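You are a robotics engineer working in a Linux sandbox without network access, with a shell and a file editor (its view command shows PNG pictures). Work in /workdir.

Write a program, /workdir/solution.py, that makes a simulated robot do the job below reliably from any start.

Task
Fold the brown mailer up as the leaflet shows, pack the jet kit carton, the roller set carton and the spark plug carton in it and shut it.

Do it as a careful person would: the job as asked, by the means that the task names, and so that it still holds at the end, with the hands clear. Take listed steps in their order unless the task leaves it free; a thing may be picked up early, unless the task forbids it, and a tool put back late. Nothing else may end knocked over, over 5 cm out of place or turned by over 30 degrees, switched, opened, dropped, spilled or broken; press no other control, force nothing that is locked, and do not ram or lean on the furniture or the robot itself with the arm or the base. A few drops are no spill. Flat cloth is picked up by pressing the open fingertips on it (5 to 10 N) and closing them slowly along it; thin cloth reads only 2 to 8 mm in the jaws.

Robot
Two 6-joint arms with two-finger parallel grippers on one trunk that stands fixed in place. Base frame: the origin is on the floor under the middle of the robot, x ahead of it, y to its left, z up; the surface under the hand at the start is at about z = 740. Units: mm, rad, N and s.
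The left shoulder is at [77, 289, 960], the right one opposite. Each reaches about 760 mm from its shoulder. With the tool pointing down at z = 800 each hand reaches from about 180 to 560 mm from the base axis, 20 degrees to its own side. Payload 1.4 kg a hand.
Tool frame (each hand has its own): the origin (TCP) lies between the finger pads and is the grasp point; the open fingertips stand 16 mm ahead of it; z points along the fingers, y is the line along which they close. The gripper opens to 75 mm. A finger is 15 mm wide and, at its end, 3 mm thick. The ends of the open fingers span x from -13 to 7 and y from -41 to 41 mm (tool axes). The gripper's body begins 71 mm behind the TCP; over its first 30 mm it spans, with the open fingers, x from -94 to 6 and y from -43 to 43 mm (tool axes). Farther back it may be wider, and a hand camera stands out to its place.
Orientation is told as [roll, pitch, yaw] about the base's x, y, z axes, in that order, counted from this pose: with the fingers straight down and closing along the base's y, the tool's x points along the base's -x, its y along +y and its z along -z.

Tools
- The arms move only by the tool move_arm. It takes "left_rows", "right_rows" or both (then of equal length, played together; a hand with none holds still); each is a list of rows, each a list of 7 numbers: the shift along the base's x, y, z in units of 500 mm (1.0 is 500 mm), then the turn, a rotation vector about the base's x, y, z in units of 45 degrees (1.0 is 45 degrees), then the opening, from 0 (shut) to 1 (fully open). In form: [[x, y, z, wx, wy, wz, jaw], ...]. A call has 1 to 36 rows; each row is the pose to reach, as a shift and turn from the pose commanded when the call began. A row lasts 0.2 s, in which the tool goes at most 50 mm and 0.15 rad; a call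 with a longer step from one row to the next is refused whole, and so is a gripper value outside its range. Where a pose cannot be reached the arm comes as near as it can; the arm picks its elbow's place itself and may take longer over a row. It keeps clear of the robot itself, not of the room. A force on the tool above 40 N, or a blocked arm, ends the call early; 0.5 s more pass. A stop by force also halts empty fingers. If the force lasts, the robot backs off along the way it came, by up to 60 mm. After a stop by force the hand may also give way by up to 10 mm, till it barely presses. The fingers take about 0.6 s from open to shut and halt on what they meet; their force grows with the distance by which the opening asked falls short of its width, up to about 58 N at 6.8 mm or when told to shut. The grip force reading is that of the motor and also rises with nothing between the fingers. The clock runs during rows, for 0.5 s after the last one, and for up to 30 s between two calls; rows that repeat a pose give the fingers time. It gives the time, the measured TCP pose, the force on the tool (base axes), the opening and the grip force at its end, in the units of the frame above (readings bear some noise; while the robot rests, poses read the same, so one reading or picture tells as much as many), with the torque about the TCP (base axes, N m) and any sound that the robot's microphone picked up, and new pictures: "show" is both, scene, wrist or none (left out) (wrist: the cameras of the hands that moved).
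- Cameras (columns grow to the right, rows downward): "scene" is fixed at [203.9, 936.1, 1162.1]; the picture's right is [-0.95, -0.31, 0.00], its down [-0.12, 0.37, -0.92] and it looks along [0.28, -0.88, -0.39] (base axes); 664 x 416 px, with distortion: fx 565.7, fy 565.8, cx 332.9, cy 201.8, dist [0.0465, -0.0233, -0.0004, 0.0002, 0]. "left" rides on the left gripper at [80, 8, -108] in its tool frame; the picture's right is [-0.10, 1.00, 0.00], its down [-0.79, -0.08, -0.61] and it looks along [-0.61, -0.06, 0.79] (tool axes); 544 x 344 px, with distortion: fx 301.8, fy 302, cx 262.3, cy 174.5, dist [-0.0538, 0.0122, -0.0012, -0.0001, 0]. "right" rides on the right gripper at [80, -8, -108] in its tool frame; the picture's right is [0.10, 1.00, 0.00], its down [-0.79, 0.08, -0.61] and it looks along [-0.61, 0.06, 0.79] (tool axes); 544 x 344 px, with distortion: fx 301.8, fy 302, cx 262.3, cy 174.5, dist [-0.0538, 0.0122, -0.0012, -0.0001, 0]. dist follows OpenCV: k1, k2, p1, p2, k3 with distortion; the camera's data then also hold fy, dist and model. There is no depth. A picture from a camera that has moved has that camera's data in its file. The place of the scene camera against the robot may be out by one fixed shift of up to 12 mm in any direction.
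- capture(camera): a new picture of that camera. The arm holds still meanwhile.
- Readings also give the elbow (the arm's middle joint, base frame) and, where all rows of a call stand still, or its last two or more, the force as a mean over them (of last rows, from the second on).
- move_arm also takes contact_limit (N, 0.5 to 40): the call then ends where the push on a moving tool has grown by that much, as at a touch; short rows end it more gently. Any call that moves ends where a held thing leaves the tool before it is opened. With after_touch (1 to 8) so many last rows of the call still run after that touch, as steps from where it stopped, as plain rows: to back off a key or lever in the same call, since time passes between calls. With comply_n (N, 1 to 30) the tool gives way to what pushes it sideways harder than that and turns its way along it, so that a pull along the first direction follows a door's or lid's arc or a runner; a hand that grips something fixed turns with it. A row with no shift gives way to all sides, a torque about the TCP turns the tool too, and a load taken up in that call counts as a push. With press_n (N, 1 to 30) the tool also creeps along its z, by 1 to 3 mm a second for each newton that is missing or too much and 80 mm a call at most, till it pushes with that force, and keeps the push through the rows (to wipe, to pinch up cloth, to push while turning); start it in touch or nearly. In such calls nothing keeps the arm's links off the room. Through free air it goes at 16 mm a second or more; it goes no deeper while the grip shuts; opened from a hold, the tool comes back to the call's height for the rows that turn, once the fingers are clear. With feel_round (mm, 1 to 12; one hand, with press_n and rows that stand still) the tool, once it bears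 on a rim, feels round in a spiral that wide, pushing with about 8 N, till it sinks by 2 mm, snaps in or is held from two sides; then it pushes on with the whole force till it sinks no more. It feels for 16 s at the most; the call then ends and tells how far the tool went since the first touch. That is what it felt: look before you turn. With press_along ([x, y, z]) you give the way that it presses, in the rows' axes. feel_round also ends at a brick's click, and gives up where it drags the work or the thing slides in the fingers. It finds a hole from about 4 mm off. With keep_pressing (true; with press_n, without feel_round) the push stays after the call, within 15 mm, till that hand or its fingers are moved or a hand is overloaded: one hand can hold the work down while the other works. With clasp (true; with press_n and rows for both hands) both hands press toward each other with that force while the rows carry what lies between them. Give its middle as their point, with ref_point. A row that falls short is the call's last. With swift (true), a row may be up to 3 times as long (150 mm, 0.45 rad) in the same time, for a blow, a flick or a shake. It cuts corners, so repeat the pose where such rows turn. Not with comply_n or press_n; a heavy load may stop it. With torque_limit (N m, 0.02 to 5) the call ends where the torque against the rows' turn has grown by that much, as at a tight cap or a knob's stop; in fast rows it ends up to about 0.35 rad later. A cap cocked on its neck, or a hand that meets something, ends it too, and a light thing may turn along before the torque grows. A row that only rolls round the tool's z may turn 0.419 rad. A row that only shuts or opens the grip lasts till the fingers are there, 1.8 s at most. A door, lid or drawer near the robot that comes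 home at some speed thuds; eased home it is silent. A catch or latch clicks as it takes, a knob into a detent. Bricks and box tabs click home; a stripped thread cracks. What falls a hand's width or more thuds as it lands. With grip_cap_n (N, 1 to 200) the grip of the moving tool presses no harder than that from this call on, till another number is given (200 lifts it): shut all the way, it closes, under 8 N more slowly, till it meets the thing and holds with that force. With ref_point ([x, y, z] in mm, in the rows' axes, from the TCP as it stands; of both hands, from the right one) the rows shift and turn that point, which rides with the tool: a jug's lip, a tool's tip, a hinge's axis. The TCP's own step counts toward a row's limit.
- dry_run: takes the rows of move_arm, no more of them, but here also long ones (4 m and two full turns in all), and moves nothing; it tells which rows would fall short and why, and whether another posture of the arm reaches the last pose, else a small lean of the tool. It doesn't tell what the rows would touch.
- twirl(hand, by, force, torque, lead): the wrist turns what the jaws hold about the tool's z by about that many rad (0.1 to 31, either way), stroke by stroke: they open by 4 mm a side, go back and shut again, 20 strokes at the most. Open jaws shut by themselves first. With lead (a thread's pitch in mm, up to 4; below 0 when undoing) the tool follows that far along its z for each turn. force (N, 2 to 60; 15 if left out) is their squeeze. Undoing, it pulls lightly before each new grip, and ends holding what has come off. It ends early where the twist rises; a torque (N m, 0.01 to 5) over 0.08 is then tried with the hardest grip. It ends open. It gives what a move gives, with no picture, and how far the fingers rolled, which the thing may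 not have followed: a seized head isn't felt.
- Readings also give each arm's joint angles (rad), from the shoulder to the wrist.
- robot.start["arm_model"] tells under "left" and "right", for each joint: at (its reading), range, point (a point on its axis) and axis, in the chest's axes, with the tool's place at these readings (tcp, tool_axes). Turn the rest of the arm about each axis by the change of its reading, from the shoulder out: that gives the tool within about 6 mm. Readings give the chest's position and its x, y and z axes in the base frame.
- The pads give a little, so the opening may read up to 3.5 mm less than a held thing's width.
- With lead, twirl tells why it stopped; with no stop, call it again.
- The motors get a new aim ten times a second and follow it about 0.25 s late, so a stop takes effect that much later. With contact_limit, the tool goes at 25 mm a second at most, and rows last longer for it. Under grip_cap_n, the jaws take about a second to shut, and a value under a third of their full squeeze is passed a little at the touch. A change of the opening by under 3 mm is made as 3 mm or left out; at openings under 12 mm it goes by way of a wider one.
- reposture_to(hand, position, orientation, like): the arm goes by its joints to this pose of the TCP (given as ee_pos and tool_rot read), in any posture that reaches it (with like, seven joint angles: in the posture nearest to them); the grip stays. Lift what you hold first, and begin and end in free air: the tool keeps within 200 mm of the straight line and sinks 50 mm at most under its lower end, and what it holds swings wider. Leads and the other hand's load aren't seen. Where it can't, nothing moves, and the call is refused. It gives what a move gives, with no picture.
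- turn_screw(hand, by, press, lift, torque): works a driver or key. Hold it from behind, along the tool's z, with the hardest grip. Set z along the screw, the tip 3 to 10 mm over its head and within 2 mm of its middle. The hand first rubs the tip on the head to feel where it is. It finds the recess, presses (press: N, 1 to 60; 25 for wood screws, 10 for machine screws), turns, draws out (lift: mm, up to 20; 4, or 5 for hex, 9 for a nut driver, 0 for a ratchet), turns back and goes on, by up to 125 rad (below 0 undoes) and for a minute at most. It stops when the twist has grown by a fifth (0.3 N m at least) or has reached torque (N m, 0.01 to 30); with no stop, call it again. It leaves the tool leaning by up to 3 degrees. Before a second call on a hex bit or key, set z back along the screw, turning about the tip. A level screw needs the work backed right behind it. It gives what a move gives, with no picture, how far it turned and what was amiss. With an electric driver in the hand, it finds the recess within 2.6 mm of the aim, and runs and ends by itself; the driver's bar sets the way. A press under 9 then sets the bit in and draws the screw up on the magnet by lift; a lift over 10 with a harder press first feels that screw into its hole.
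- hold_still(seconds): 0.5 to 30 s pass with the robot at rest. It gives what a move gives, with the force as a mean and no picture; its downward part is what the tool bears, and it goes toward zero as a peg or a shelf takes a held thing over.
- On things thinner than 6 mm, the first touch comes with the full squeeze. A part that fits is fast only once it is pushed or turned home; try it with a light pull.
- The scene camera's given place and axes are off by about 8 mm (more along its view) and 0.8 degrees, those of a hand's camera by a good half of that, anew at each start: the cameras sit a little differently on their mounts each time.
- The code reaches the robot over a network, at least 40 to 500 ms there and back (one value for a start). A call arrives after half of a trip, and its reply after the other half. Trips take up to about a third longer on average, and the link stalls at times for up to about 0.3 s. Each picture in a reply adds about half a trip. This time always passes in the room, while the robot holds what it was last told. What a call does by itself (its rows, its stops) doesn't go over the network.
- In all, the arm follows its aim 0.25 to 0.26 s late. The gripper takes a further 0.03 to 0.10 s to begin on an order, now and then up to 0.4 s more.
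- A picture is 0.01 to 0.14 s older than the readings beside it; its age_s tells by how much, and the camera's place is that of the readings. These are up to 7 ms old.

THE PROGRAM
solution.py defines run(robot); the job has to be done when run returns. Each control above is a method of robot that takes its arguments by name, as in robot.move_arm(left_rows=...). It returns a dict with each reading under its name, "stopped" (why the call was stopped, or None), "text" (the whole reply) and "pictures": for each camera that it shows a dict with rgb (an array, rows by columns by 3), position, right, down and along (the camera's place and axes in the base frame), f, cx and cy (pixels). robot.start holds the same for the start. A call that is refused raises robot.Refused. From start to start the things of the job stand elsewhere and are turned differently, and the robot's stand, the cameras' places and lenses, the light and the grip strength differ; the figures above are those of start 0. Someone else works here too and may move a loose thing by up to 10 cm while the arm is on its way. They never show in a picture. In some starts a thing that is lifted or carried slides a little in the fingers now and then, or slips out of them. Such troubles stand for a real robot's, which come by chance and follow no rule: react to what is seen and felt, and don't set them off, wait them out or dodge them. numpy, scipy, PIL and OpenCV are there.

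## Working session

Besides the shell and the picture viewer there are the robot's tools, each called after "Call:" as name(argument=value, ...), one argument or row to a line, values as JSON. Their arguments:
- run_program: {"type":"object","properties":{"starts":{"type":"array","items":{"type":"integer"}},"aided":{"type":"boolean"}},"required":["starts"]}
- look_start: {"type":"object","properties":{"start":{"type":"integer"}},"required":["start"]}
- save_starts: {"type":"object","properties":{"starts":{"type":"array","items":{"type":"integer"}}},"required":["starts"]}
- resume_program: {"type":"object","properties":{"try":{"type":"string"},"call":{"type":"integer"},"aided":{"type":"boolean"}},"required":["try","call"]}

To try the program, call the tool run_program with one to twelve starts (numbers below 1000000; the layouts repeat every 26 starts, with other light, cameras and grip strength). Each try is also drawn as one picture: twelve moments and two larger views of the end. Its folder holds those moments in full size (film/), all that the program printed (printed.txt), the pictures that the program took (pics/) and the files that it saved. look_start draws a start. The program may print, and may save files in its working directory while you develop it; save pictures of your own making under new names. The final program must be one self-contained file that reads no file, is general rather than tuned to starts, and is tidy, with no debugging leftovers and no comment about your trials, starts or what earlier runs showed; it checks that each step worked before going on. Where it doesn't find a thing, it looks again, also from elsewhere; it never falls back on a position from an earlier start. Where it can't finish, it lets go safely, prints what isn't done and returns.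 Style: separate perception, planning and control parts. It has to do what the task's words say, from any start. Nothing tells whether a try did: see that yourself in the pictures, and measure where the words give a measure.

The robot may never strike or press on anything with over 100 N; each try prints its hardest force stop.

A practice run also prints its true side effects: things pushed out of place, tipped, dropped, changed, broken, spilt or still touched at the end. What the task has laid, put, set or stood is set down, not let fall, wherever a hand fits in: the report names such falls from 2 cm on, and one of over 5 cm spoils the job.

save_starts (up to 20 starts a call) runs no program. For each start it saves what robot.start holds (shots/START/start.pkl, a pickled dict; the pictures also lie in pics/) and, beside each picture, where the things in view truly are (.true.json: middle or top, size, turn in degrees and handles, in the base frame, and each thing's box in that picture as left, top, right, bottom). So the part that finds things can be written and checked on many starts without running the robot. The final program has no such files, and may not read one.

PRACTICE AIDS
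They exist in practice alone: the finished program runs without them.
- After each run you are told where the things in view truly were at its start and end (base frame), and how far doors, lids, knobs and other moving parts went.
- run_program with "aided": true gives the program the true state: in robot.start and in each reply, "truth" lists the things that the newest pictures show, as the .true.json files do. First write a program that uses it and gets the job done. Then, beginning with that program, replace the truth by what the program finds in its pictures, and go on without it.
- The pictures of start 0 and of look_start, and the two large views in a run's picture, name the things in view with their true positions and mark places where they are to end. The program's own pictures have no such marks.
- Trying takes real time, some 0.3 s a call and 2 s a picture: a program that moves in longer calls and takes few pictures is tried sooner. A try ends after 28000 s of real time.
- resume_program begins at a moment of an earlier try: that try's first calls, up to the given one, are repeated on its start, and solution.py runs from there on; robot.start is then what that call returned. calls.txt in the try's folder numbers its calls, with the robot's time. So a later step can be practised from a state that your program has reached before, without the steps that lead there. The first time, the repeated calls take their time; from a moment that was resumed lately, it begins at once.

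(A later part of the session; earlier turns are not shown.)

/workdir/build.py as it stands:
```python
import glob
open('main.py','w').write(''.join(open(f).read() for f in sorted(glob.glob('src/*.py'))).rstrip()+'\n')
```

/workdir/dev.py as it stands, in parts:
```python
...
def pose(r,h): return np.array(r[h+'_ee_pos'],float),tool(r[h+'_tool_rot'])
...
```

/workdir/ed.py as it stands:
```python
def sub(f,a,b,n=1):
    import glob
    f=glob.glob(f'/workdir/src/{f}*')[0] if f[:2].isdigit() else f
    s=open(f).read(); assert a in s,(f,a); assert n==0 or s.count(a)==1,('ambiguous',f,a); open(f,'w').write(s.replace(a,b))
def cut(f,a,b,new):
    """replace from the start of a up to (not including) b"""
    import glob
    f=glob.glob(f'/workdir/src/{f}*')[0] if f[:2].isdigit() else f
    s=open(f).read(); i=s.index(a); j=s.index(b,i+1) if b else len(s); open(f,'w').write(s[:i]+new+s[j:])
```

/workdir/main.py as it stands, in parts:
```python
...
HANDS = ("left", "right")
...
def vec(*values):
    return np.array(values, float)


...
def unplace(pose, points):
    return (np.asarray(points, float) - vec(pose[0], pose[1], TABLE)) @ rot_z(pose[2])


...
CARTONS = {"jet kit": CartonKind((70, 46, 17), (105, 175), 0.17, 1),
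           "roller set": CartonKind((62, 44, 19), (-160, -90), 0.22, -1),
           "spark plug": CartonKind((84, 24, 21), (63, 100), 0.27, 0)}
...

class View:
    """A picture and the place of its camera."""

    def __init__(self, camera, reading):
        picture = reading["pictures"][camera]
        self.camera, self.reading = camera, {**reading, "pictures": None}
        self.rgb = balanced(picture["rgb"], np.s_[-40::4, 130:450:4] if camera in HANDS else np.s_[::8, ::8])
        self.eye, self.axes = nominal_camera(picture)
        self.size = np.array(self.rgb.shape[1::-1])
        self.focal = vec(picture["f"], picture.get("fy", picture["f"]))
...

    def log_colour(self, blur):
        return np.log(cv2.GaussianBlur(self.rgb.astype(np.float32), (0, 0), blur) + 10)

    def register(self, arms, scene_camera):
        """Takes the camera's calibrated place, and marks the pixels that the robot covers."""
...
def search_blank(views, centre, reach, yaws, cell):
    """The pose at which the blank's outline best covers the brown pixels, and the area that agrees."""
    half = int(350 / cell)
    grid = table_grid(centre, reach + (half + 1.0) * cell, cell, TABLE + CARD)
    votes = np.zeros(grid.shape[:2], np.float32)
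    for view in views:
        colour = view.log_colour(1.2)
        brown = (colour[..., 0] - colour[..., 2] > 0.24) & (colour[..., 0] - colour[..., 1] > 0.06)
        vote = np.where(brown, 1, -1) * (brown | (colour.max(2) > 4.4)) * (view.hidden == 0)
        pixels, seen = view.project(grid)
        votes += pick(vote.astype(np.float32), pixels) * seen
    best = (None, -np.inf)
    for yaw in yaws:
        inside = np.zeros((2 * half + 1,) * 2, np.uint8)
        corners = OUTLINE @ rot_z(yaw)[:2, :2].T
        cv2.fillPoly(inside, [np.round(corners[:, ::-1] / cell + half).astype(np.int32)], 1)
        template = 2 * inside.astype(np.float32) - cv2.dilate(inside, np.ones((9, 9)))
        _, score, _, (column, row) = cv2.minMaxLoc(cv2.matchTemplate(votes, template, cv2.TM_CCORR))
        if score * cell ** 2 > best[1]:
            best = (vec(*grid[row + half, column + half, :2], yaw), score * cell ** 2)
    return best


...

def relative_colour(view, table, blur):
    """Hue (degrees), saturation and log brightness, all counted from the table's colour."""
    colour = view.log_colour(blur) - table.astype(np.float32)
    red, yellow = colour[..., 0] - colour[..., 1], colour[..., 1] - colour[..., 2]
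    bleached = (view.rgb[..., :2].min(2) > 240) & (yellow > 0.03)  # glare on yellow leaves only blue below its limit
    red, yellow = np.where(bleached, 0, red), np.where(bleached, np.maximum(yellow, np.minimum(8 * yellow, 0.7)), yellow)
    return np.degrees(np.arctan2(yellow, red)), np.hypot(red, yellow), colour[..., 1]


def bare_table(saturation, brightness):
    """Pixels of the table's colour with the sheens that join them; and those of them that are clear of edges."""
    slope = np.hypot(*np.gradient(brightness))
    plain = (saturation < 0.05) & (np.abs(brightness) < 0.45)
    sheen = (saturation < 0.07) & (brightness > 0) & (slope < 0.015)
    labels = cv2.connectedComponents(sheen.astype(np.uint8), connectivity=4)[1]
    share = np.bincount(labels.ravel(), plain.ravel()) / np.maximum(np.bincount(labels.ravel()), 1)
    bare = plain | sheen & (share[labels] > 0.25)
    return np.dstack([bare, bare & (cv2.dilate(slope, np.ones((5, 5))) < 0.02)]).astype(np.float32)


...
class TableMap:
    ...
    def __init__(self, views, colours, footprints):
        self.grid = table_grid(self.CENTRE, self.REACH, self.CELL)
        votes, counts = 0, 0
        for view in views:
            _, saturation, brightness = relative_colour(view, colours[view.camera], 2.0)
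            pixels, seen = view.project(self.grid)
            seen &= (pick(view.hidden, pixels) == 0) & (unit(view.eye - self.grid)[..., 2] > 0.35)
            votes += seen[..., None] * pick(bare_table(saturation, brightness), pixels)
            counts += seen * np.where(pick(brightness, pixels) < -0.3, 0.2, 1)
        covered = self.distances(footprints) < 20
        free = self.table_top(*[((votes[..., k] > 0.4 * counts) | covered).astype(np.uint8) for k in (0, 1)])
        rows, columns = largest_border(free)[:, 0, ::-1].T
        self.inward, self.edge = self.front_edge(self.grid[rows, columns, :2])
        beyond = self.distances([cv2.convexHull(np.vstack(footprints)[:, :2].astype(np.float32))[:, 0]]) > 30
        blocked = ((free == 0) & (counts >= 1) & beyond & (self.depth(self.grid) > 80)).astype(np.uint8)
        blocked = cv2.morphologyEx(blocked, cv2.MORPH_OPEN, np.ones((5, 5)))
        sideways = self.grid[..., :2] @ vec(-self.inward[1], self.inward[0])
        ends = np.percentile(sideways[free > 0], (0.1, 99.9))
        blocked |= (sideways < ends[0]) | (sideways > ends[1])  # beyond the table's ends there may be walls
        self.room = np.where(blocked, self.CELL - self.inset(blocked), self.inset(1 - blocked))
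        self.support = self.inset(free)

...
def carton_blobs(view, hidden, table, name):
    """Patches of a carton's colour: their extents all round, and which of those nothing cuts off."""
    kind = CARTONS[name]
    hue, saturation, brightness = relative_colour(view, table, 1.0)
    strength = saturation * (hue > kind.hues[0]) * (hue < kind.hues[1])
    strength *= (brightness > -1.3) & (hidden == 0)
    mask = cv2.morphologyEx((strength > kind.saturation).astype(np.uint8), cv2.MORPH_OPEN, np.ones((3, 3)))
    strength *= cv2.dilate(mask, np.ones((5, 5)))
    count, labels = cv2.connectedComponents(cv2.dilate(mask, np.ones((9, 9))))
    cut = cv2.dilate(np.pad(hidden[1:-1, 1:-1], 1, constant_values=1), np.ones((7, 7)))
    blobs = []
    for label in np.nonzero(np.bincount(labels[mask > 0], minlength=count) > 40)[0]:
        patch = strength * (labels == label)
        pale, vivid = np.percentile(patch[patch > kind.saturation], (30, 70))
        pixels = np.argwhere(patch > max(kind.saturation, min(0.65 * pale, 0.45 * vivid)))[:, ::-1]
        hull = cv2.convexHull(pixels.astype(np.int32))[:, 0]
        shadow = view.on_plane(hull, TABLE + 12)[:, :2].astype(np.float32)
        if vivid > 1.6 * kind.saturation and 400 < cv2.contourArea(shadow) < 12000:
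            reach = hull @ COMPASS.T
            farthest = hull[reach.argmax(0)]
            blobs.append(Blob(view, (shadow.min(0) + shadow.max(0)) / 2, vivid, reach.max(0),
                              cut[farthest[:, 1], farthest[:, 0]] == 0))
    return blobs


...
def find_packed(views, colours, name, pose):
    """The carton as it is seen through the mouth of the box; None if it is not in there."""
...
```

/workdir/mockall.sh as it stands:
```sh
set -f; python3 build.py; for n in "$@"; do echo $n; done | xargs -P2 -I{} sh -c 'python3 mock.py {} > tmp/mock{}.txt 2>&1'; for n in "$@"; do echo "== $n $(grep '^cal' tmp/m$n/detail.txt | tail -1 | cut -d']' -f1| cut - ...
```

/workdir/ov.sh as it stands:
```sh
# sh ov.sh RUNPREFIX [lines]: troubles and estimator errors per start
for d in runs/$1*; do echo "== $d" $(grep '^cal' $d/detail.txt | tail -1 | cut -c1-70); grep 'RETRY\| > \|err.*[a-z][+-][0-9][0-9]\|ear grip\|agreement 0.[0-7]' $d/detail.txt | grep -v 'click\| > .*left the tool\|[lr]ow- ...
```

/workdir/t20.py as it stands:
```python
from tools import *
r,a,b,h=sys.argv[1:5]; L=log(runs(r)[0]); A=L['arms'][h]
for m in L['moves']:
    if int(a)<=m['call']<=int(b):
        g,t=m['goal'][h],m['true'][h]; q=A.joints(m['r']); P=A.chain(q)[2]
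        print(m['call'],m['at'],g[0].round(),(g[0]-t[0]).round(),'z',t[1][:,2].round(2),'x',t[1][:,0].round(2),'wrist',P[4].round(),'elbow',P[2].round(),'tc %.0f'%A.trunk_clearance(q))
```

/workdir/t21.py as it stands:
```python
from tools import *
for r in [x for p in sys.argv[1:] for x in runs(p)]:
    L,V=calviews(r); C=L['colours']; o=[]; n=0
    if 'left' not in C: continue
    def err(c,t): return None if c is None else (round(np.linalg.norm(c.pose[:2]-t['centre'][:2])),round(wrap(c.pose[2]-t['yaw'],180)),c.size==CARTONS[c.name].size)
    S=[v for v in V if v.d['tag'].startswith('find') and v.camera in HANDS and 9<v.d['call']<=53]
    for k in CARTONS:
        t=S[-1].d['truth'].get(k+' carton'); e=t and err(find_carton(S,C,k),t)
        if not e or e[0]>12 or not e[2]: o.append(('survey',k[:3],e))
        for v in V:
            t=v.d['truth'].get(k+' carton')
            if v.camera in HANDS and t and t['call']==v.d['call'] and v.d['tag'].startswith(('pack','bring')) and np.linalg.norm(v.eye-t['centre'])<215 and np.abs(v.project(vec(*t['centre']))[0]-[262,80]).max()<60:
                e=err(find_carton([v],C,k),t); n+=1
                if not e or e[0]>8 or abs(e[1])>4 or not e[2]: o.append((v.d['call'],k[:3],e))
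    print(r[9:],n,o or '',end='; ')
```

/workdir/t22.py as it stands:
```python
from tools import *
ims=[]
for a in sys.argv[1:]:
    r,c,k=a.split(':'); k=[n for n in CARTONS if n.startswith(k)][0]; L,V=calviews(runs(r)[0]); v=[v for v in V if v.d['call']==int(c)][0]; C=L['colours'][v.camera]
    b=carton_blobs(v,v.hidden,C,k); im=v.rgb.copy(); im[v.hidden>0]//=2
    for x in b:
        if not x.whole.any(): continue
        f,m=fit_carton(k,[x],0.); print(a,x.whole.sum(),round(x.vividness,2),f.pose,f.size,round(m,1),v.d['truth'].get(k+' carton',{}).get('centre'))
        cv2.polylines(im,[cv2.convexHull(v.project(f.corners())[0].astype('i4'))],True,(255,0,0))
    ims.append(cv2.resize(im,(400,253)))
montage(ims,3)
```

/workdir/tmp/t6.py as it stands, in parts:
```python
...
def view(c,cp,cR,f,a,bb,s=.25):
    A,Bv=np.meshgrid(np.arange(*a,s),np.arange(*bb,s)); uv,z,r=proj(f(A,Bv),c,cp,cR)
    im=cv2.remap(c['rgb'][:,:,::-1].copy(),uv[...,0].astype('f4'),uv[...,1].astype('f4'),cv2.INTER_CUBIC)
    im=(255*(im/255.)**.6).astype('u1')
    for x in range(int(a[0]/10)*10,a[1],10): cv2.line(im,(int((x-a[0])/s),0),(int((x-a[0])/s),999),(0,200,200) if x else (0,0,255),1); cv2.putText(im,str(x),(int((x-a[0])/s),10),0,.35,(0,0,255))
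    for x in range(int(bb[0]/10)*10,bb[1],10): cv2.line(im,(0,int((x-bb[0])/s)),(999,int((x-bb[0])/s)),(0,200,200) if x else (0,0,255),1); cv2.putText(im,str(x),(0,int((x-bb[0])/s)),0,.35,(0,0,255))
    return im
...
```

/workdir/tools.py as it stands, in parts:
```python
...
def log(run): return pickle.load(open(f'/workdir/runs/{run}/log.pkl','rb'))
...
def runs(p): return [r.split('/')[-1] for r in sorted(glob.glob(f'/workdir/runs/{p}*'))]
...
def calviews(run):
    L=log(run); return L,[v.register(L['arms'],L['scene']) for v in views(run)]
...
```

View /workdir/tmp/a.png

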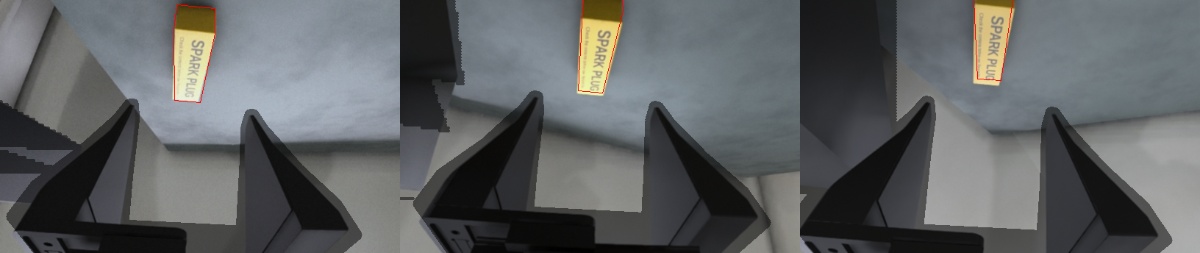

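```bash
cd /workdir && grep -n 'log_colour' src/*.py | cut -c1-110; cat > tmp/e.py <<'E'
import sys; sys.path.insert(0,'/workdir')
from ed import *
cut('35','def relative_colour(','def bare_table(','''def relative_colour(rgb, table, blur):
    """Hue (degrees), saturation and log brightness, all counted from the table's colour."""
    colour = log_colour(rgb, blur) - table.astype(np.float32)
    red, yellow = colour[..., 0] - colour[..., 1], colour[..., 1] - colour[..., 2]
    return np.degrees(np.arctan2(yellow, red)), np.hypot(red, yellow), colour[..., 1]


def without_glare(rgb, table):
    """A picture less the white light that makes parts of it paler than the table."""
    light, level = (rgb / 255) ** 2.2, ((np.exp(table) - 10) / 255) ** 2.2
    bleached = (rgb[..., :2].min(2) > 240) * np.clip(light[..., :2].min(2) - light[..., 2], 0, 0.25)
    light[..., :2] += 2 * bleached[..., None]  # what yellow has lost to the camera's limit
    return 255 * (light - np.maximum((light - level).min(2, keepdims=True), 0)) ** (1 / 2.2)


''')
sub('35','relative_colour(view, colours[view.camera], 2.0)','relative_colour(view.rgb, colours[view.camera], 2.0)')
sub('35','relative_colour(view, table, 1.0)','relative_colour(without_glare(view.rgb, table), table, 1.0)')
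sub('30','''    def log_colour(self, blur):
        return np.log(cv2.GaussianBlur(self.rgb.astype(np.float32), (0, 0), blur) + 10)

''','')
sub('30','''class View:
''','''def log_colour(rgb, blur):
    return np.log(cv2.GaussianBlur(rgb.astype(np.float32), (0, 0), blur) + 10)


class View:
''')
E
python3 tmp/e.py; sed -i -E 's/view\.log_colour\(/log_colour(view.rgb, /' src/*.py; python3 build.py; cat > t16.py <<'E'
from tools import *
for r in [x for p in sys.argv[1:] for x in runs(p)]:
    L,V=calviews(r); D={v.d['call']:v for v in V}; o=[]
    for k in L.get('looks',[]):
        if k['step'].startswith('pack'):
            vs=[D[c] for c in k['calls'] if D[c].camera in HANDS]; pose=k['got'].pose
            for n in CARTONS:
                t=vs[-1].d['truth'].get(n+' carton'); c=find_packed(vs,L['colours'],n,pose); inside=t and (np.abs(unplace(pose,vec(*t['centre'])))[:2]<[60,95]).all()
                if inside or c: o.append(round(np.linalg.norm(c.pose[:2]-t['centre'][:2])) if c and t else (k['calls'][0],n[0],c is None))
    print(r[9:],*o,end='; ')
E
(python3 t21.py 065; echo; python3 t16.py 065) & (python3 t21.py 062 061; echo; python3 t16.py 062 061) > tmp/o.txt; wait; echo; cat tmp/o.txt
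```

```text
src/30_view.py:51:    def log_colour(self, blur):
src/30_view.py:97:        colour = view.log_colour(1.2)
src/35_table.py:8:        samples += list(pick(view.log_colour(1.5), pixels)[seen & (pick(view.hidden, pixels)
src/35_table.py:14:    colour = view.log_colour(blur) - table.astype(np.float32)
src/40_fit.py:38:        colour = view.log_colour(1.0)
src/40_fit.py:44:        down, right = np.gradient(view.log_colour(1.1).mean(2))
133 12 ; 135 0 ; 140 6 [('survey', 'spa', None)]; 144 3 ; 153 2 ; 180 12 [('survey', 'spa', None)]; 
133 1 2 4 1 2 1 3 3 1 2 2 1 2 1 3 1; 135; 140 4 3 2 3 1 2 1 1; 144 2 1 2 0 2 2; 153; 180 1 1 3 2 3 2; 
107 8 ; 109 7 ; 114 7 [('survey', 'spa', None)]; 118 0 ; 127 0 ; 154 2 ; 104 3 ; 106 9 ; 113 7 ; 117 5 ; 120 7 ; 128 0 ; 
107 1 3 0 3 1 2 0 2 0; 109 2 1 2 2 0 2 2 1 4; 114 3 3 2 4 3 3; 118; 127; 154; 104 4 2 1 3 2 3; 106 3 3 4 4 3 3 4; 113 1 1 3 2 2 2; 117 2 3 4 3 2 2; 120 1 1 1 1 2 2; 128; 
```

```bash
cd /workdir; SKIP='crease_front_ear\|crease_wing\|views_from' sh mockall.sh 5 10 23 24; grep -h '^grip\|RETRY' tmp/m23/detail.txt | cut -c1-90
```

```text
== 5 [391.1 -30.    4.  g5 ALL DONE
== 10 [396.8 -90.    8.1 g5 ALL DONE slide_blank:1760 arms 9 turn_back_wall:1897 l ik -3
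== 23 [384.5   0.1  -0.  g6 ALL DONE
== 24 [384.7  30.    0.  g4 ALL DONE
grip roller set Grip(hand='right', turn=0, pitch=30, offset=np.float64(0.0)) 43
grip spark plug Grip(hand='right', turn=180, pitch=30, offset=np.float64(0.0)) 23
grip jet kit Grip(hand='left', turn=0, pitch=-15, offset=np.float64(0.0)) 45
grip jet kit Grip(hand='left', turn=0, pitch=30, offset=0) 45
grip roller set Grip(hand='right', turn=0, pitch=30, offset=0) 43
grip spark plug Grip(hand='right', turn=0, pitch=30, offset=0) 23
```

Call:
run_program(
  starts=[161,179,166,162,163,164],
  aided=true,
)

```text
start 161: the program ran to its end; ended at 1972 s after 785 calls; force stops 0; side effects: none; picture: runs/066_start161/film.png
truly, at the start (base frame, mm): brown mailer middle [422.0, -209.0, 741.0], turned -156.0 degrees; jet kit carton middle [600.0, 39.0, 748.0], turned 42.0 degrees; brown mailer inside top [423.0, -213.0, 743.0], turned -156.0 degrees; roller set carton middle [296.0, -501.0, 749.0], turned 129.0 degrees; spark plug carton middle [143.0, -460.0, 750.0], turned 156.0 degrees; brown mailer front wall middle [382.0, -120.0, 741.0], turned to 0.0 degrees (shut 90.0, open 0.0); brown mailer right front ear middle [266.0, -173.0, 741.0], turned to -0.0 degrees (shut 90.0, open 0.0); brown mailer right wall top middle [257.0, -282.0, 741.0], turned to 0.0 degrees (shut 90.0, open 0.0); brown mailer right outer wall middle [294.0, -266.0, 741.0], turned to 0.0 degrees (shut 90.0, open 0.0); brown mailer right inner wall middle [221.0, -298.0, 741.0], turned to 0.0 degrees (shut 90.0, open 0.0); brown mailer right back ear middle [344.0, -349.0, 741.0], turned to 0.0 degrees (shut 90.0, open 0.0); brown mailer left front ear middle [499.0, -69.0, 741.0],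 turned to -0.0 degrees (shut 90.0, open 0.0); brown mailer right lid wing middle [391.0, -436.0, 741.0], turned to 0.0 degrees (shut 90.0, open 0.0); brown mailer back wall middle [461.0, -299.0, 741.0], turned to -0.0 degrees (shut 90.0, open 0.0); brown mailer lid middle [500.0, -387.0, 741.0], turned to -0.0 degrees (shut 90.0, open 0.0); brown mailer left outer wall middle [550.0, -153.0, 741.0], turned to 0.0 degrees (shut 90.0, open 0.0)
truly, at the end (base frame, mm): brown mailer middle [402.0, -88.0, 741.0], turned -109.0 degrees; jet kit carton middle [417.0, -32.0, 751.0], turned -19.0 degrees; brown mailer inside top [406.0, -89.0, 743.0], turned -109.0 degrees; roller set carton middle [386.0, -136.0, 752.0], turned 161.0 degrees; spark plug carton middle [408.0, -86.0, 753.0], turned 163.0 degrees; brown mailer tuck flap middle [445.0, -103.0, 951.0], turned to 63.3 degrees (shut 90.0, open 0.0); brown mailer left lid wing middle [490.0, 3.0, 876.0], turned to 33.1 degrees (shut 90.0, open 0.0); brown mailer right lid wing middle [426.0, -223.0, 874.0], turned to 0.0 degrees (shut 90.0, open 0.0); brown mailer left wall top middle [436.0, 7.0, 815.0], turned to 82.0 degrees (shut 90.0, open 0.0); brown mailer right wall top middle [369.0, -182.0, 815.0], turned to 83.3 degrees (shut 90.0, open 0.0); brown mailer lid middle [466.0, -110.0, 874.0], turned to -6.5 degrees (shut 90.0, open 0.0); brown mailer left front ear middle [404.0, 18.0, 777.0], turned to 89.6 degrees (shut 90.0, open 0.0); brown mailer left inner wall middle [434.0, 3.0, 779.0], turned to 97.4 degrees (shut 90.0, open 0.0); brown mailer left outer wall middle [437.0, 10.0, 778.0], turned to 89.7 degrees (shut 90.0, open 0.0); brown mailer right inner wall middle [370.0, -179.0, 779.0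], turned to 96.1 degrees (shut 90.0, open 0.0); brown mailer right outer wall middle [368.0, -185.0, 778.0], turned to 89.7 degrees (shut 90.0, open 0.0)
truly, parts that move: brown mailer front wall turns from 90 (shut) to 0 (open) degrees: 0 at the start, 0 to 146.9 on the way, 90.1 at the end; brown mailer right front ear turns from 90 (shut) to 0 (open) degrees: -0 at the start, -27.9 to 149.9 on the way, 89.6 at the end; brown mailer right wall top turns from 90 (shut) to 0 (open) degrees: 0 at the start, 0 to 99.4 on the way, 83.3 at the end; brown mailer right outer wall turns from 90 (shut) to 0 (open) degrees: 0 at the start, -0.1 to 90.4 on the way, 89.7 at the end; brown mailer right inner wall turns from 90 (shut) to 0 (open) degrees: 0 at the start, 0 to 109.7 on the way, 96.1 at the end; brown mailer right back ear turns from 90 (shut) to 0 (open) degrees: 0 at the start, 0 to 162.4 on the way, 89.6 at the end; brown mailer left front ear turns from 90 (shut) to 0 (open) degrees: -0 at the start, -27.9 to 149.6 on the way, 89.6 at the end; brown mailer right lid wing turns from 90 (shut) to 0 (open) degrees: 0 at the start, 0 to 0.1 on the way, 0 at the end
TROUBLE 14 fold the left wing the left wing does not stay folded
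t 1971.7 calls 785 cpu 210 MB 225

start 179: the program ran to its end; ended at 1674 s after 775 calls; force stops 3, the hardest at 85 N; side effects: none; picture: runs/066_start179/film.png
truly, at the start (base frame, mm): brown mailer middle [267.0, 151.0, 741.0], turned -48.0 degrees; jet kit carton middle [84.0, 501.0, 748.0], turned 167.0 degrees; brown mailer inside top [270.0, 154.0, 743.0], turned -48.0 degrees; roller set carton middle [547.0, -18.0, 749.0], turned -172.0 degrees; spark plug carton middle [407.0, -140.0, 750.0], turned -13.0 degrees; brown mailer right front ear middle [282.0, -8.0, 741.0], turned to -0.0 degrees (shut 90.0, open 0.0); brown mailer left back ear middle [253.0, 311.0, 741.0], turned to 0.0 degrees (shut 90.0, open 0.0); brown mailer right outer wall middle [361.0, 48.0, 741.0], turned to 0.0 degrees (shut 90.0, open 0.0); brown mailer left lid wing middle [331.0, 371.0, 741.0], turned to 0.0 degrees (shut 90.0, open 0.0); brown mailer left outer wall middle [173.0, 255.0, 741.0], turned to 0.0 degrees (shut 90.0, open 0.0); brown mailer back wall middle [340.0, 217.0, 741.0], turned to -0.0 degrees (shut 90.0, open 0.0); brown mailer right wall top middle [388.0, 18.0, 741.0], turned to 0.0 degrees (shut 90.0, open 0.0); brown mailer front wall middle [195.0, 86.0, 741.0], turned to 0.0 degrees (shut 90.0, open 0.0); brown mailer left wall top middle [146.0, 284.0, 741.0], turned to 0.0 degrees (shut 90.0, open 0.0); brown mailer right inner wall middle [415.0, -11.0, 741.0], turned to 0.0 degrees (shut 90.0, open 0.0); brown mailer lid middle [411.0, 282.0, 741.0], turned to -0.0 degrees (shut 90.0, open 0.0)
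truly, at the end (base frame, mm): brown mailer middle [386.0, 85.0, 742.0], turned -93.0 degrees; jet kit carton middle [84.0, 501.0, 748.0], turned 167.0 degrees; brown mailer inside top [390.0, 85.0, 743.0], turned -93.0 degrees; roller set carton middle [498.0, -271.0, 749.0], turned -176.0 degrees; spark plug carton middle [391.0, 480.0, 750.0], turned 28.0 degrees; brown mailer right inner wall middle [380.0, -34.0, 823.0], turned to 80.2 degrees (shut 90.0, open 0.0); brown mailer left front ear middle [356.0, 188.0, 778.0], turned to 87.0 degrees (shut 90.0, open 0.0); brown mailer right wall top middle [379.0, -65.0, 802.0], turned to 18.9 degrees (shut 90.0, open 0.0); brown mailer right front ear middle [346.0, -14.0, 778.0], turned to 87.8 degrees (shut 90.0, open 0.0); brown mailer left back ear middle [458.0, 180.0, 786.0], turned to 92.6 degrees (shut 90.0, open 0.0); brown mailer right outer wall middle [380.0, -41.0, 770.0], turned to 51.6 degrees (shut 90.0, open 0.0); brown mailer left outer wall middle [393.0, 225.0, 742.0], turned to 0.0 degrees (shut 90.0, open 0.0); brown mailer right back ear middle [448.0, -21.0, 786.0], turned to 84.9 degrees (shut 90.0, open 0.0); brown mailer front wall middle [324.0, 88.0, 778.0], turned to 87.6 degrees (shut 90.0, open 0.0); brown mailer left wall top middle [395.0, 265.0, 742.0], turned to 0.9 degrees (shut 90.0, open 0.0); brown mailer back wall middle [474.0, 81.0, 767.0], turned to 44.7 degrees (shut 90.0, open 0.0)
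truly, parts that move: brown mailer right front ear turns from 90 (shut) to 0 (open) degrees: -0 at the start, -27.9 to 148.4 on the way, 87.8 at the end; brown mailer left back ear turns from 90 (shut) to 0 (open) degrees: 0 at the start, 0 to 158.4 on the way, 92.6 at the end; brown mailer right outer wall turns from 90 (shut) to 0 (open) degrees: 0 at the start, 0 to 90.9 on the way, 51.6 at the end; brown mailer left lid wing turns from 90 (shut) to 0 (open) degrees: 0 at the start, 0 to 0 on the way, -0 at the end; brown mailer left outer wall turns from 90 (shut) to 0 (open) degrees: 0 at the start, 0 to 6.9 on the way, 0 at the end; brown mailer back wall turns from 90 (shut) to 0 (open) degrees: -0 at the start, -0 to 91.6 on the way, 44.7 at the end; brown mailer right wall top turns from 90 (shut) to 0 (open) degrees: 0 at the start, -12.5 to 70.2 on the way, 18.9 at the end; brown mailer front wall turns from 90 (shut) to 0 (open) degrees: 0 at the start, 0 to 146.9 on the way, 87.6 at the end
TROUBLE 8 roll the right side wall stopped in row 3 (right hand): the force on the tool passed its limit at 40 N (the readings are from after the stop); the commanded pose is now the measured one
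t 1674.0 calls 775 cpu 162 MB 207

start 166: the program ran to its end; ended at 1103 s after 543 calls; force stops 0; side effects: none; picture: runs/066_start166/film.png
truly, at the start (base frame, mm): brown mailer middle [470.0, -240.0, 741.0], turned -174.0 degrees; jet kit carton middle [655.0, -77.0, 748.0], turned 132.0 degrees; brown mailer inside top [470.0, -244.0, 743.0], turned -174.0 degrees; roller set carton middle [276.0, -589.0, 749.0], turned -102.0 degrees; spark plug carton middle [60.0, -501.0, 750.0], turned -164.0 degrees; brown mailer right front ear middle [333.0, -157.0, 741.0], turned to -0.0 degrees (shut 90.0, open 0.0); brown mailer front wall middle [460.0, -143.0, 741.0], turned to 0.0 degrees (shut 90.0, open 0.0); brown mailer right wall top middle [291.0, -259.0, 741.0], turned to 0.0 degrees (shut 90.0, open 0.0); brown mailer right outer wall middle [331.0, -255.0, 741.0], turned to 0.0 degrees (shut 90.0, open 0.0); brown mailer right inner wall middle [252.0, -263.0, 741.0], turned to 0.0 degrees (shut 90.0, open 0.0); brown mailer right lid wing middle [371.0, -446.0, 741.0], turned to 0.0 degrees (shut 90.0, open 0.0); brown mailer right back ear middle [353.0, -350.0, 741.0], turned to 0.0 degrees (shut 90.0, open 0.0); brown mailer tuck flap middle [499.0, -526.0, 741.0], turned to -0.0 degrees (shut 90.0, open 0.0); brown mailer left front ear middle [587.0, -131.0, 741.0], turned to -0.0 degrees (shut 90.0, open 0.0); brown mailer lid middle [490.0, -434.0, 741.0], turned to -0.0 degrees (shut 90.0, open 0.0); brown mailer back wall middle [480.0, -338.0, 741.0], turned to -0.0 degrees (shut 90.0, open 0.0)
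truly, at the end (base frame, mm): brown mailer middle [404.0, -95.0, 741.0], turned -88.0 degrees; brown mailer right wall top middle [406.0, -196.0, 815.0], turned to 81.9 degrees (shut 90.0, open 0.0); brown mailer right front ear middle [372.0, -196.0, 777.0], turned to 89.6 degrees (shut 90.0, open 0.0); brown mailer right outer wall middle [406.0, -199.0, 778.0], turned to 89.7 degrees (shut 90.0, open 0.0); brown mailer right lid wing middle [407.0, -185.0, 785.0], turned to 94.5 degrees (shut 90.0, open 0.0); brown mailer right inner wall middle [406.0, -192.0, 779.0], turned to 97.5 degrees (shut 90.0, open 0.0); brown mailer lid middle [404.0, -95.0, 812.0], turned to 91.2 degrees (shut 90.0, open 0.0); brown mailer front wall middle [342.0, -97.0, 778.0], turned to 89.3 degrees (shut 90.0, open 0.0); brown mailer tuck flap middle [345.0, -97.0, 777.0], turned to 88.5 degrees (shut 90.0, open 0.0); brown mailer back wall middle [464.0, -94.0, 778.0], turned to 91.0 degrees (shut 90.0, open 0.0); brown mailer left wall top middle [401.0, 5.0, 815.0], turned to 83.7 degrees (shut 90.0, open 0.0); brown mailer left front ear middle [366.0, 4.0, 777.0], turned to 89.6 degrees (shut 90.0, open 0.0); brown mailer left outer wall middle [401.0, 8.0, 778.0], turned to 89.7 degrees (shut 90.0, open 0.0); brown mailer left lid wing middle [402.0, -7.0, 785.0], turned to 96.5 degrees (shut 90.0, open 0.0); brown mailer left inner wall middle [401.0, 1.0, 779.0], turned to 95.7 degrees (shut 90.0, open 0.0)
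truly, parts that move: brown mailer right front ear turns from 90 (shut) to 0 (open) degrees: -0 at the start, -27.9 to 150.1 on the way, 89.6 at the end; brown mailer front wall turns from 90 (shut) to 0 (open) degrees: 0 at the start, 0 to 147.1 on the way, 89.3 at the end; brown mailer right wall top turns from 90 (shut) to 0 (open) degrees: 0 at the start, 0 to 99 on the way, 81.9 at the end; brown mailer right outer wall turns from 90 (shut) to 0 (open) degrees: 0 at the start, 0 to 90.3 on the way, 89.7 at the end; brown mailer right inner wall turns from 90 (shut) to 0 (open) degrees: 0 at the start, 0 to 109.4 on the way, 97.5 at the end; brown mailer right lid wing turns from 90 (shut) to 0 (open) degrees: 0 at the start, 0 to 161.3 on the way, 94.5 at the end; brown mailer right back ear turns from 90 (shut) to 0 (open) degrees: 0 at the start, 0 to 163.3 on the way, 89.6 at the end; brown mailer tuck flap turns from 90 (shut) to 0 (open) degrees: -0 at the start, -0.8 to 114.5 on the way, 88.5 at the end
ALL DONE
t 1103.0 calls 543 cpu 63 MB 226

start 162: the program ran to its end; ended at 999 s after 498 calls; force stops 0; side effects: none; picture: runs/066_start162/film.png
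truly, at the start (base frame, mm): brown mailer middle [373.0, 85.0, 741.0], turned -98.0 degrees; jet kit carton middle [423.0, 413.0, 748.0], turned 46.0 degrees; brown mailer inside top [377.0, 85.0, 743.0], turned -98.0 degrees; roller set carton middle [499.0, -298.0, 749.0], turned 95.0 degrees; spark plug carton middle [353.0, -313.0, 750.0], turned 102.0 degrees; brown mailer right wall top middle [349.0, -93.0, 741.0], turned to 0.0 degrees (shut 90.0, open 0.0); brown mailer right inner wall middle [344.0, -132.0, 741.0], turned to 0.0 degrees (shut 90.0, open 0.0); brown mailer right outer wall middle [355.0, -53.0, 741.0], turned to 0.0 degrees (shut 90.0, open 0.0); brown mailer right front ear middle [260.0, -28.0, 741.0], turned to -0.0 degrees (shut 90.0, open 0.0); brown mailer right back ear middle [452.0, -54.0, 741.0], turned to 0.0 degrees (shut 90.0, open 0.0); brown mailer front wall middle [276.0, 99.0, 741.0], turned to 0.0 degrees (shut 90.0, open 0.0); brown mailer left front ear middle [295.0, 225.0, 741.0], turned to -0.0 degrees (shut 90.0, open 0.0); brown mailer left outer wall middle [392.0, 224.0, 741.0], turned to 0.0 degrees (shut 90.0, open 0.0); brown mailer left wall top middle [397.0, 264.0, 741.0], turned to 0.0 degrees (shut 90.0, open 0.0); brown mailer back wall middle [471.0, 72.0, 741.0], turned to -0.0 degrees (shut 90.0, open 0.0); brown mailer right lid wing middle [550.0, -59.0, 741.0], turned to 0.0 degrees (shut 90.0, open 0.0)
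truly, at the end (base frame, mm): brown mailer middle [361.0, -4.0, 741.0], turned -91.0 degrees; brown mailer right wall top middle [358.0, -104.0, 815.0], turned to 81.6 degrees (shut 90.0, open 0.0); brown mailer left wall top middle [363.0, 96.0, 815.0], turned to 84.7 degrees (shut 90.0, open 0.0); brown mailer right outer wall middle [358.0, -107.0, 778.0], turned to 89.7 degrees (shut 90.0, open 0.0); brown mailer left front ear middle [329.0, 97.0, 777.0], turned to 89.6 degrees (shut 90.0, open 0.0); brown mailer right inner wall middle [358.0, -100.0, 780.0], turned to 97.8 degrees (shut 90.0, open 0.0); brown mailer left outer wall middle [363.0, 100.0, 778.0], turned to 89.7 degrees (shut 90.0, open 0.0); brown mailer right lid wing middle [360.0, -92.0, 785.0], turned to 98.3 degrees (shut 90.0, open 0.0); brown mailer left inner wall middle [363.0, 92.0, 779.0], turned to 94.7 degrees (shut 90.0, open 0.0); brown mailer left lid wing middle [364.0, 84.0, 785.0], turned to 98.2 degrees (shut 90.0, open 0.0); brown mailer lid middle [361.0, -4.0, 812.0], turned to 91.3 degrees (shut 90.0, open 0.0); brown mailer front wall middle [299.0, -2.0, 778.0], turned to 89.3 degrees (shut 90.0, open 0.0); brown mailer tuck flap middle [302.0, -2.0, 777.0], turned to 88.3 degrees (shut 90.0, open 0.0); brown mailer back wall middle [422.0, -5.0, 778.0], turned to 90.8 degrees (shut 90.0, open 0.0)
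truly, parts that move: brown mailer right wall top turns from 90 (shut) to 0 (open) degrees: 0 at the start, 0 to 99.2 on the way, 81.6 at the end; brown mailer right inner wall turns from 90 (shut) to 0 (open) degrees: 0 at the start, 0 to 109.6 on the way, 97.8 at the end; brown mailer right outer wall turns from 90 (shut) to 0 (open) degrees: 0 at the start, 0 to 90.4 on the way, 89.7 at the end; brown mailer right front ear turns from 90 (shut) to 0 (open) degrees: -0 at the start, -28.1 to 149 on the way, 89.6 at the end; brown mailer right back ear turns from 90 (shut) to 0 (open) degrees: 0 at the start, 0 to 164 on the way, 89.6 at the end; brown mailer front wall turns from 90 (shut) to 0 (open) degrees: 0 at the start, 0 to 147.3 on the way, 89.3 at the end; brown mailer left front ear turns from 90 (shut) to 0 (open) degrees: -0 at the start, -28.1 to 149.8 on the way, 89.6 at the end; brown mailer left outer wall turns from 90 (shut) to 0 (open) degrees: 0 at the start, 0 to 90.3 on the way, 89.7 at the end
ALL DONE
t 998.9 calls 498 cpu 52 MB 228

start 163: the program ran to its end; ended at 1016 s after 491 calls; force stops 0; side effects: none; picture: runs/066_start163/film.png
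truly, at the start (base frame, mm): brown mailer middle [397.0, 48.0, 741.0], turned -114.0 degrees; jet kit carton middle [420.0, 351.0, 748.0], turned 20.0 degrees; brown mailer inside top [401.0, 46.0, 743.0], turned -114.0 degrees; roller set carton middle [538.0, -277.0, 749.0], turned -152.0 degrees; spark plug carton middle [484.0, -396.0, 750.0], turned -176.0 degrees; brown mailer right inner wall middle [307.0, -152.0, 741.0], turned to 0.0 degrees (shut 90.0, open 0.0); brown mailer right wall top middle [323.0, -117.0, 741.0], turned to 0.0 degrees (shut 90.0, open 0.0); brown mailer front wall middle [308.0, 88.0, 741.0], turned to 0.0 degrees (shut 90.0, open 0.0); brown mailer right outer wall middle [340.0, -80.0, 741.0], turned to 0.0 degrees (shut 90.0, open 0.0); brown mailer right front ear middle [257.0, -29.0, 741.0], turned to -0.0 degrees (shut 90.0, open 0.0); brown mailer right back ear middle [433.0, -109.0, 741.0], turned to 0.0 degrees (shut 90.0, open 0.0); brown mailer left front ear middle [361.0, 204.0, 741.0], turned to -0.0 degrees (shut 90.0, open 0.0); brown mailer left outer wall middle [455.0, 175.0, 741.0], turned to 0.0 degrees (shut 90.0, open 0.0); brown mailer right lid wing middle [526.0, -141.0, 741.0], turned to 0.0 degrees (shut 90.0, open 0.0); brown mailer back wall middle [487.0, 7.0, 741.0], turned to -0.0 degrees (shut 90.0, open 0.0); brown mailer left wall top middle [471.0, 212.0, 741.0], turned to 0.0 degrees (shut 90.0, open 0.0)
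truly, at the end (base frame, mm): brown mailer left wall top middle [373.0, 101.0, 815.0], turned to 84.1 degrees (shut 90.0, open 0.0); brown mailer right wall top middle [380.0, -100.0, 815.0], turned to 81.9 degrees (shut 90.0, open 0.0); brown mailer left front ear middle [339.0, 99.0, 777.0], turned to 89.6 degrees (shut 90.0, open 0.0); brown mailer left outer wall middle [373.0, 104.0, 778.0], turned to 89.7 degrees (shut 90.0, open 0.0); brown mailer left inner wall middle [373.0, 97.0, 779.0], turned to 95.3 degrees (shut 90.0, open 0.0); brown mailer right outer wall middle [380.0, -103.0, 778.0], turned to 89.7 degrees (shut 90.0, open 0.0); brown mailer left lid wing middle [375.0, 89.0, 785.0], turned to 98.0 degrees (shut 90.0, open 0.0); brown mailer right inner wall middle [380.0, -96.0, 779.0], turned to 97.4 degrees (shut 90.0, open 0.0); brown mailer right lid wing middle [381.0, -87.0, 785.0], turned to 98.3 degrees (shut 90.0, open 0.0); brown mailer lid middle [377.0, 0.0, 812.0], turned to 91.2 degrees (shut 90.0, open 0.0); brown mailer front wall middle [315.0, -2.0, 778.0], turned to 89.3 degrees (shut 90.0, open 0.0); brown mailer tuck flap middle [318.0, -2.0, 777.0], turned to 88.4 degrees (shut 90.0, open 0.0); brown mailer back wall middle [438.0, 3.0, 778.0], turned to 91.0 degrees (shut 90.0, open 0.0)
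truly, parts that move: brown mailer right inner wall turns from 90 (shut) to 0 (open) degrees: 0 at the start, 0 to 108.8 on the way, 97.4 at the end; brown mailer right wall top turns from 90 (shut) to 0 (open) degrees: 0 at the start, 0 to 99.2 on the way, 81.9 at the end; brown mailer front wall turns from 90 (shut) to 0 (open) degrees: 0 at the start, 0 to 147.1 on the way, 89.3 at the end; brown mailer right outer wall turns from 90 (shut) to 0 (open) degrees: 0 at the start, 0 to 90.3 on the way, 89.7 at the end; brown mailer right front ear turns from 90 (shut) to 0 (open) degrees: -0 at the start, -27.9 to 150.9 on the way, 89.6 at the end; brown mailer right back ear turns from 90 (shut) to 0 (open) degrees: 0 at the start, 0 to 162.3 on the way, 89.6 at the end; brown mailer left front ear turns from 90 (shut) to 0 (open) degrees: -0 at the start, -27.9 to 151.2 on the way, 89.6 at the end; brown mailer left outer wall turns from 90 (shut) to 0 (open) degrees: 0 at the start, 0 to 90.4 on the way, 89.7 at the end
ALL DONE
t 1015.8 calls 491 cpu 51 MB 229

start 164: the program ran to its end; ended at 999 s after 512 calls; force stops 0; side effects: none; picture: runs/066_start164/film.png
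truly, at the start (base frame, mm): brown mailer middle [392.0, -59.0, 741.0], turned -117.0 degrees; jet kit carton middle [432.0, 313.0, 748.0], turned -168.0 degrees; brown mailer inside top [395.0, -61.0, 743.0], turned -117.0 degrees; roller set carton middle [492.0, -377.0, 749.0], turned -78.0 degrees; spark plug carton middle [314.0, -368.0, 750.0], turned -36.0 degrees; brown mailer front wall middle [304.0, -15.0, 741.0], turned to 0.0 degrees (shut 90.0, open 0.0); brown mailer left front ear middle [363.0, 99.0, 741.0], turned to -0.0 degrees (shut 90.0, open 0.0); brown mailer right inner wall middle [292.0, -254.0, 741.0], turned to 0.0 degrees (shut 90.0, open 0.0); brown mailer right front ear middle [248.0, -129.0, 741.0], turned to -0.0 degrees (shut 90.0, open 0.0); brown mailer right wall top middle [310.0, -219.0, 741.0], turned to 0.0 degrees (shut 90.0, open 0.0); brown mailer right outer wall middle [328.0, -184.0, 741.0], turned to 0.0 degrees (shut 90.0, open 0.0); brown mailer left outer wall middle [455.0, 66.0, 741.0], turned to 0.0 degrees (shut 90.0, open 0.0); brown mailer right back ear middle [420.0, -217.0, 741.0], turned to 0.0 degrees (shut 90.0, open 0.0); brown mailer left wall top middle [473.0, 101.0, 741.0], turned to 0.0 degrees (shut 90.0, open 0.0); brown mailer left inner wall middle [491.0, 136.0, 741.0], turned to 0.0 degrees (shut 90.0, open 0.0); brown mailer back wall middle [479.0, -103.0, 741.0], turned to -0.0 degrees (shut 90.0, open 0.0)
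truly, at the end (base frame, mm): brown mailer right wall top middle [366.0, -103.0, 815.0], turned to 82.0 degrees (shut 90.0, open 0.0); brown mailer left wall top middle [367.0, 97.0, 815.0], turned to 83.4 degrees (shut 90.0, open 0.0); brown mailer left front ear middle [333.0, 97.0, 777.0], turned to 89.6 degrees (shut 90.0, open 0.0); brown mailer right outer wall middle [366.0, -106.0, 778.0], turned to 89.7 degrees (shut 90.0, open 0.0); brown mailer left outer wall middle [367.0, 101.0, 778.0], turned to 89.7 degrees (shut 90.0, open 0.0); brown mailer right inner wall middle [366.0, -99.0, 779.0], turned to 97.4 degrees (shut 90.0, open 0.0); brown mailer right lid wing middle [368.0, -91.0, 785.0], turned to 97.8 degrees (shut 90.0, open 0.0); brown mailer left inner wall middle [367.0, 93.0, 779.0], turned to 96.0 degrees (shut 90.0, open 0.0); brown mailer left lid wing middle [369.0, 85.0, 785.0], turned to 98.1 degrees (shut 90.0, open 0.0); brown mailer lid middle [367.0, -3.0, 812.0], turned to 91.2 degrees (shut 90.0, open 0.0); brown mailer front wall middle [305.0, -3.0, 778.0], turned to 89.3 degrees (shut 90.0, open 0.0); brown mailer tuck flap middle [308.0, -3.0, 777.0], turned to 88.5 degrees (shut 90.0, open 0.0); brown mailer back wall middle [428.0, -3.0, 778.0], turned to 91.0 degrees (shut 90.0, open 0.0)
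truly, parts that move: brown mailer front wall turns from 90 (shut) to 0 (open) degrees: 0 at the start, 0 to 147.1 on the way, 89.3 at the end; brown mailer left front ear turns from 90 (shut) to 0 (open) degrees: -0 at the start, -27.9 to 149 on the way, 89.6 at the end; brown mailer right inner wall turns from 90 (shut) to 0 (open) degrees: 0 at the start, 0 to 99 on the way, 97.4 at the end; brown mailer right front ear turns from 90 (shut) to 0 (open) degrees: -0 at the start, -27.9 to 151.4 on the way, 89.6 at the end; brown mailer right wall top turns from 90 (shut) to 0 (open) degrees: 0 at the start, 0 to 99.3 on the way, 82 at the end; brown mailer right outer wall turns from 90 (shut) to 0 (open) degrees: 0 at the start, 0 to 90.3 on the way, 89.7 at the end; brown mailer left outer wall turns from 90 (shut) to 0 (open) degrees: 0 at the start, 0 to 90.4 on the way, 89.7 at the end; brown mailer right back ear turns from 90 (shut) to 0 (open) degrees: 0 at the start, -0.2 to 163.5 on the way, 89.6 at the end
ALL DONE
t 999.4 calls 512 cpu 60 MB 229
```

```bash
cd /workdir; sh ov.sh 066_start16[2346] 3 | grep -v '^== '; sed -n '/^# 13/,$p' runs/066_start161/detail.txt | grep -v '^agree\|   err' | sed 's/ lfe90.*liw9.//; s/rfe90.*riw9.//' | head -14 | cut -c1-150;  sed -n '/^# 7/,$p' runs/066_start179/detail.txt | grep -v '^agree' | head -24 | cut -c1-150; grep ^cal runs/066_start179/detail.txt
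```

```text
RETRY the spark plug carton has moved
RETRY the roller set carton has moved
 > 398 set_aside:2089 the right forearm leant on something, up to 14 N
RETRY stopped in row 2 (right hand): the arm was blocked
 > 400 withdraw:1497 stops so far: 1
# 13 fold the tuck call 413 t None
 look 429 (405 -50 2.7 t2) fw90 bw90 l-7 t65 lw2 
# 14 fold the left wing call 429 t None
 > 438 crease_wing:2227 the right forearm leant on something, up to 4 N
 look 447 (405 -51 1.4 t2) fw90 bw90 l-7 t65 lw30 
 look 465 (405 -54 0.1 t2) fw90 bw90 l-6 t65 lw30 
 look 483 (404 -56 -1.3 t2) fw90 bw90 l-3 t65 lw30 
RETRY the left wing does not stay folded
 look 489 (404 -57 -1.2 t2) fw90 bw90 l-2 t65 lw29  rw2
 look 507 (403 -59 -2.1 t2) fw90 bw90 l-3 t64 lw30  rw2
 look 525 (404 -61 -3.8 t3) fw90 bw90 l-2 t64 lw31  rw2
 look 543 (403 -64 -5.2 t2) fw90 bw90 l-3 t64 lw33  rw2
RETRY the left wing does not stay folded
 look 549 (403 -63 -5.1 t2) fw90 bw90 l-2 t64 lw32  rw2
# 7 fold up the back wall call 261 t None
 look 267 (383 27 1.4 t-1) fw88 bw15 lfe92 lbe94 rfe91 rbe98
   err [ 0.6 -0.5 -0.1] t-1
 look 277 (383 27 1.3 t-2) fw89 bw33 lfe92 lbe91 rfe91 rbe98 row2
   err [ 0.3 -0.5 -0.1] t-2 rfe+3
 look 286 (386 29 1.4 t-2) fw90 bw89 lfe92 lbe92 rfe91 rbe98
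   err [3.1 1.8 0.1] t-2 rfe+4
# 8 roll the right side wall call 286 t None
 look 297 (385 30 1.6 t-2) fw90 bw89 lfe93 lbe92 low2 rfe92 rbe98 row25
   err [2.1 1.9 0.2] t-2 rfe+4 row-24 rwt-7
 > 302 roll_side_wall:2016 stopped in row 2 (right hand): the held thing left the tool; the commanded pose is now the measured one
 > 306 roll_side_wall:2016 stopped in row 2 (right hand): the held thing left the tool; the commanded pose is now the measured one
 look 324 (385 33 0.0 t-2) fw94 bw89 lfe92 lbe92 low2 rfe92 rbe98 row51 rwt34 riw72
   err [2.4 2.2 0.1] t-2 fw+6 rfe+4 rbe+9 riw-6
 > 330 roll_side_wall:2016 stopped in row 2 (right hand): the held thing left the tool; the commanded pose is now the measured one
 look 349 (383 36 -0.1 t-2) fw94 bw88 lfe92 lbe92 low2 rfe92 rbe98 row51 rwt34 riw71 rw-2
   err [1.2 2.7 0. ] t-2 fw+6 rfe+4 rbe+9 riw-7
 look 372 (385 37 -0.3 t-2) fw94 bw89 lfe92 lbe92 low2 rfe92 rbe98 row51 rwt35 riw70 rw-2
   err [2.2 2.  0. ] t-2 fw+6 rfe+4 rbe+9 riw-7
RETRY the right side wall does not lock
 look 380 (381 35 -0.2 t-0) fw88 bw43 l-3 t-2 lfe90 lbe93 lwt-2 rfe90 rbe92 row51 rwt32 riw79 rw-2
   err [ 0.2 -0.1  0.2] t-1 riw+3
 look 386 (381 35 -0.4 t-1) fw88 bw43 l-3 t-2 lfe90 lbe93 lwt-2 liw2 rfe90 rbe91 row53 rwt31 riw78 rw-2
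   err [ 0.5 -0.7 -0.1] t-1
cal [267.5 149.9  42.3] [267.2 151.5  42.3] miss 0.31 [19] {'left': 2, 'right': 2}
cal [382.6  24.9   1.6] [382.6  26.    1.7] miss 0.34 [19, 18] {'left': 2, 'right': 2}
```

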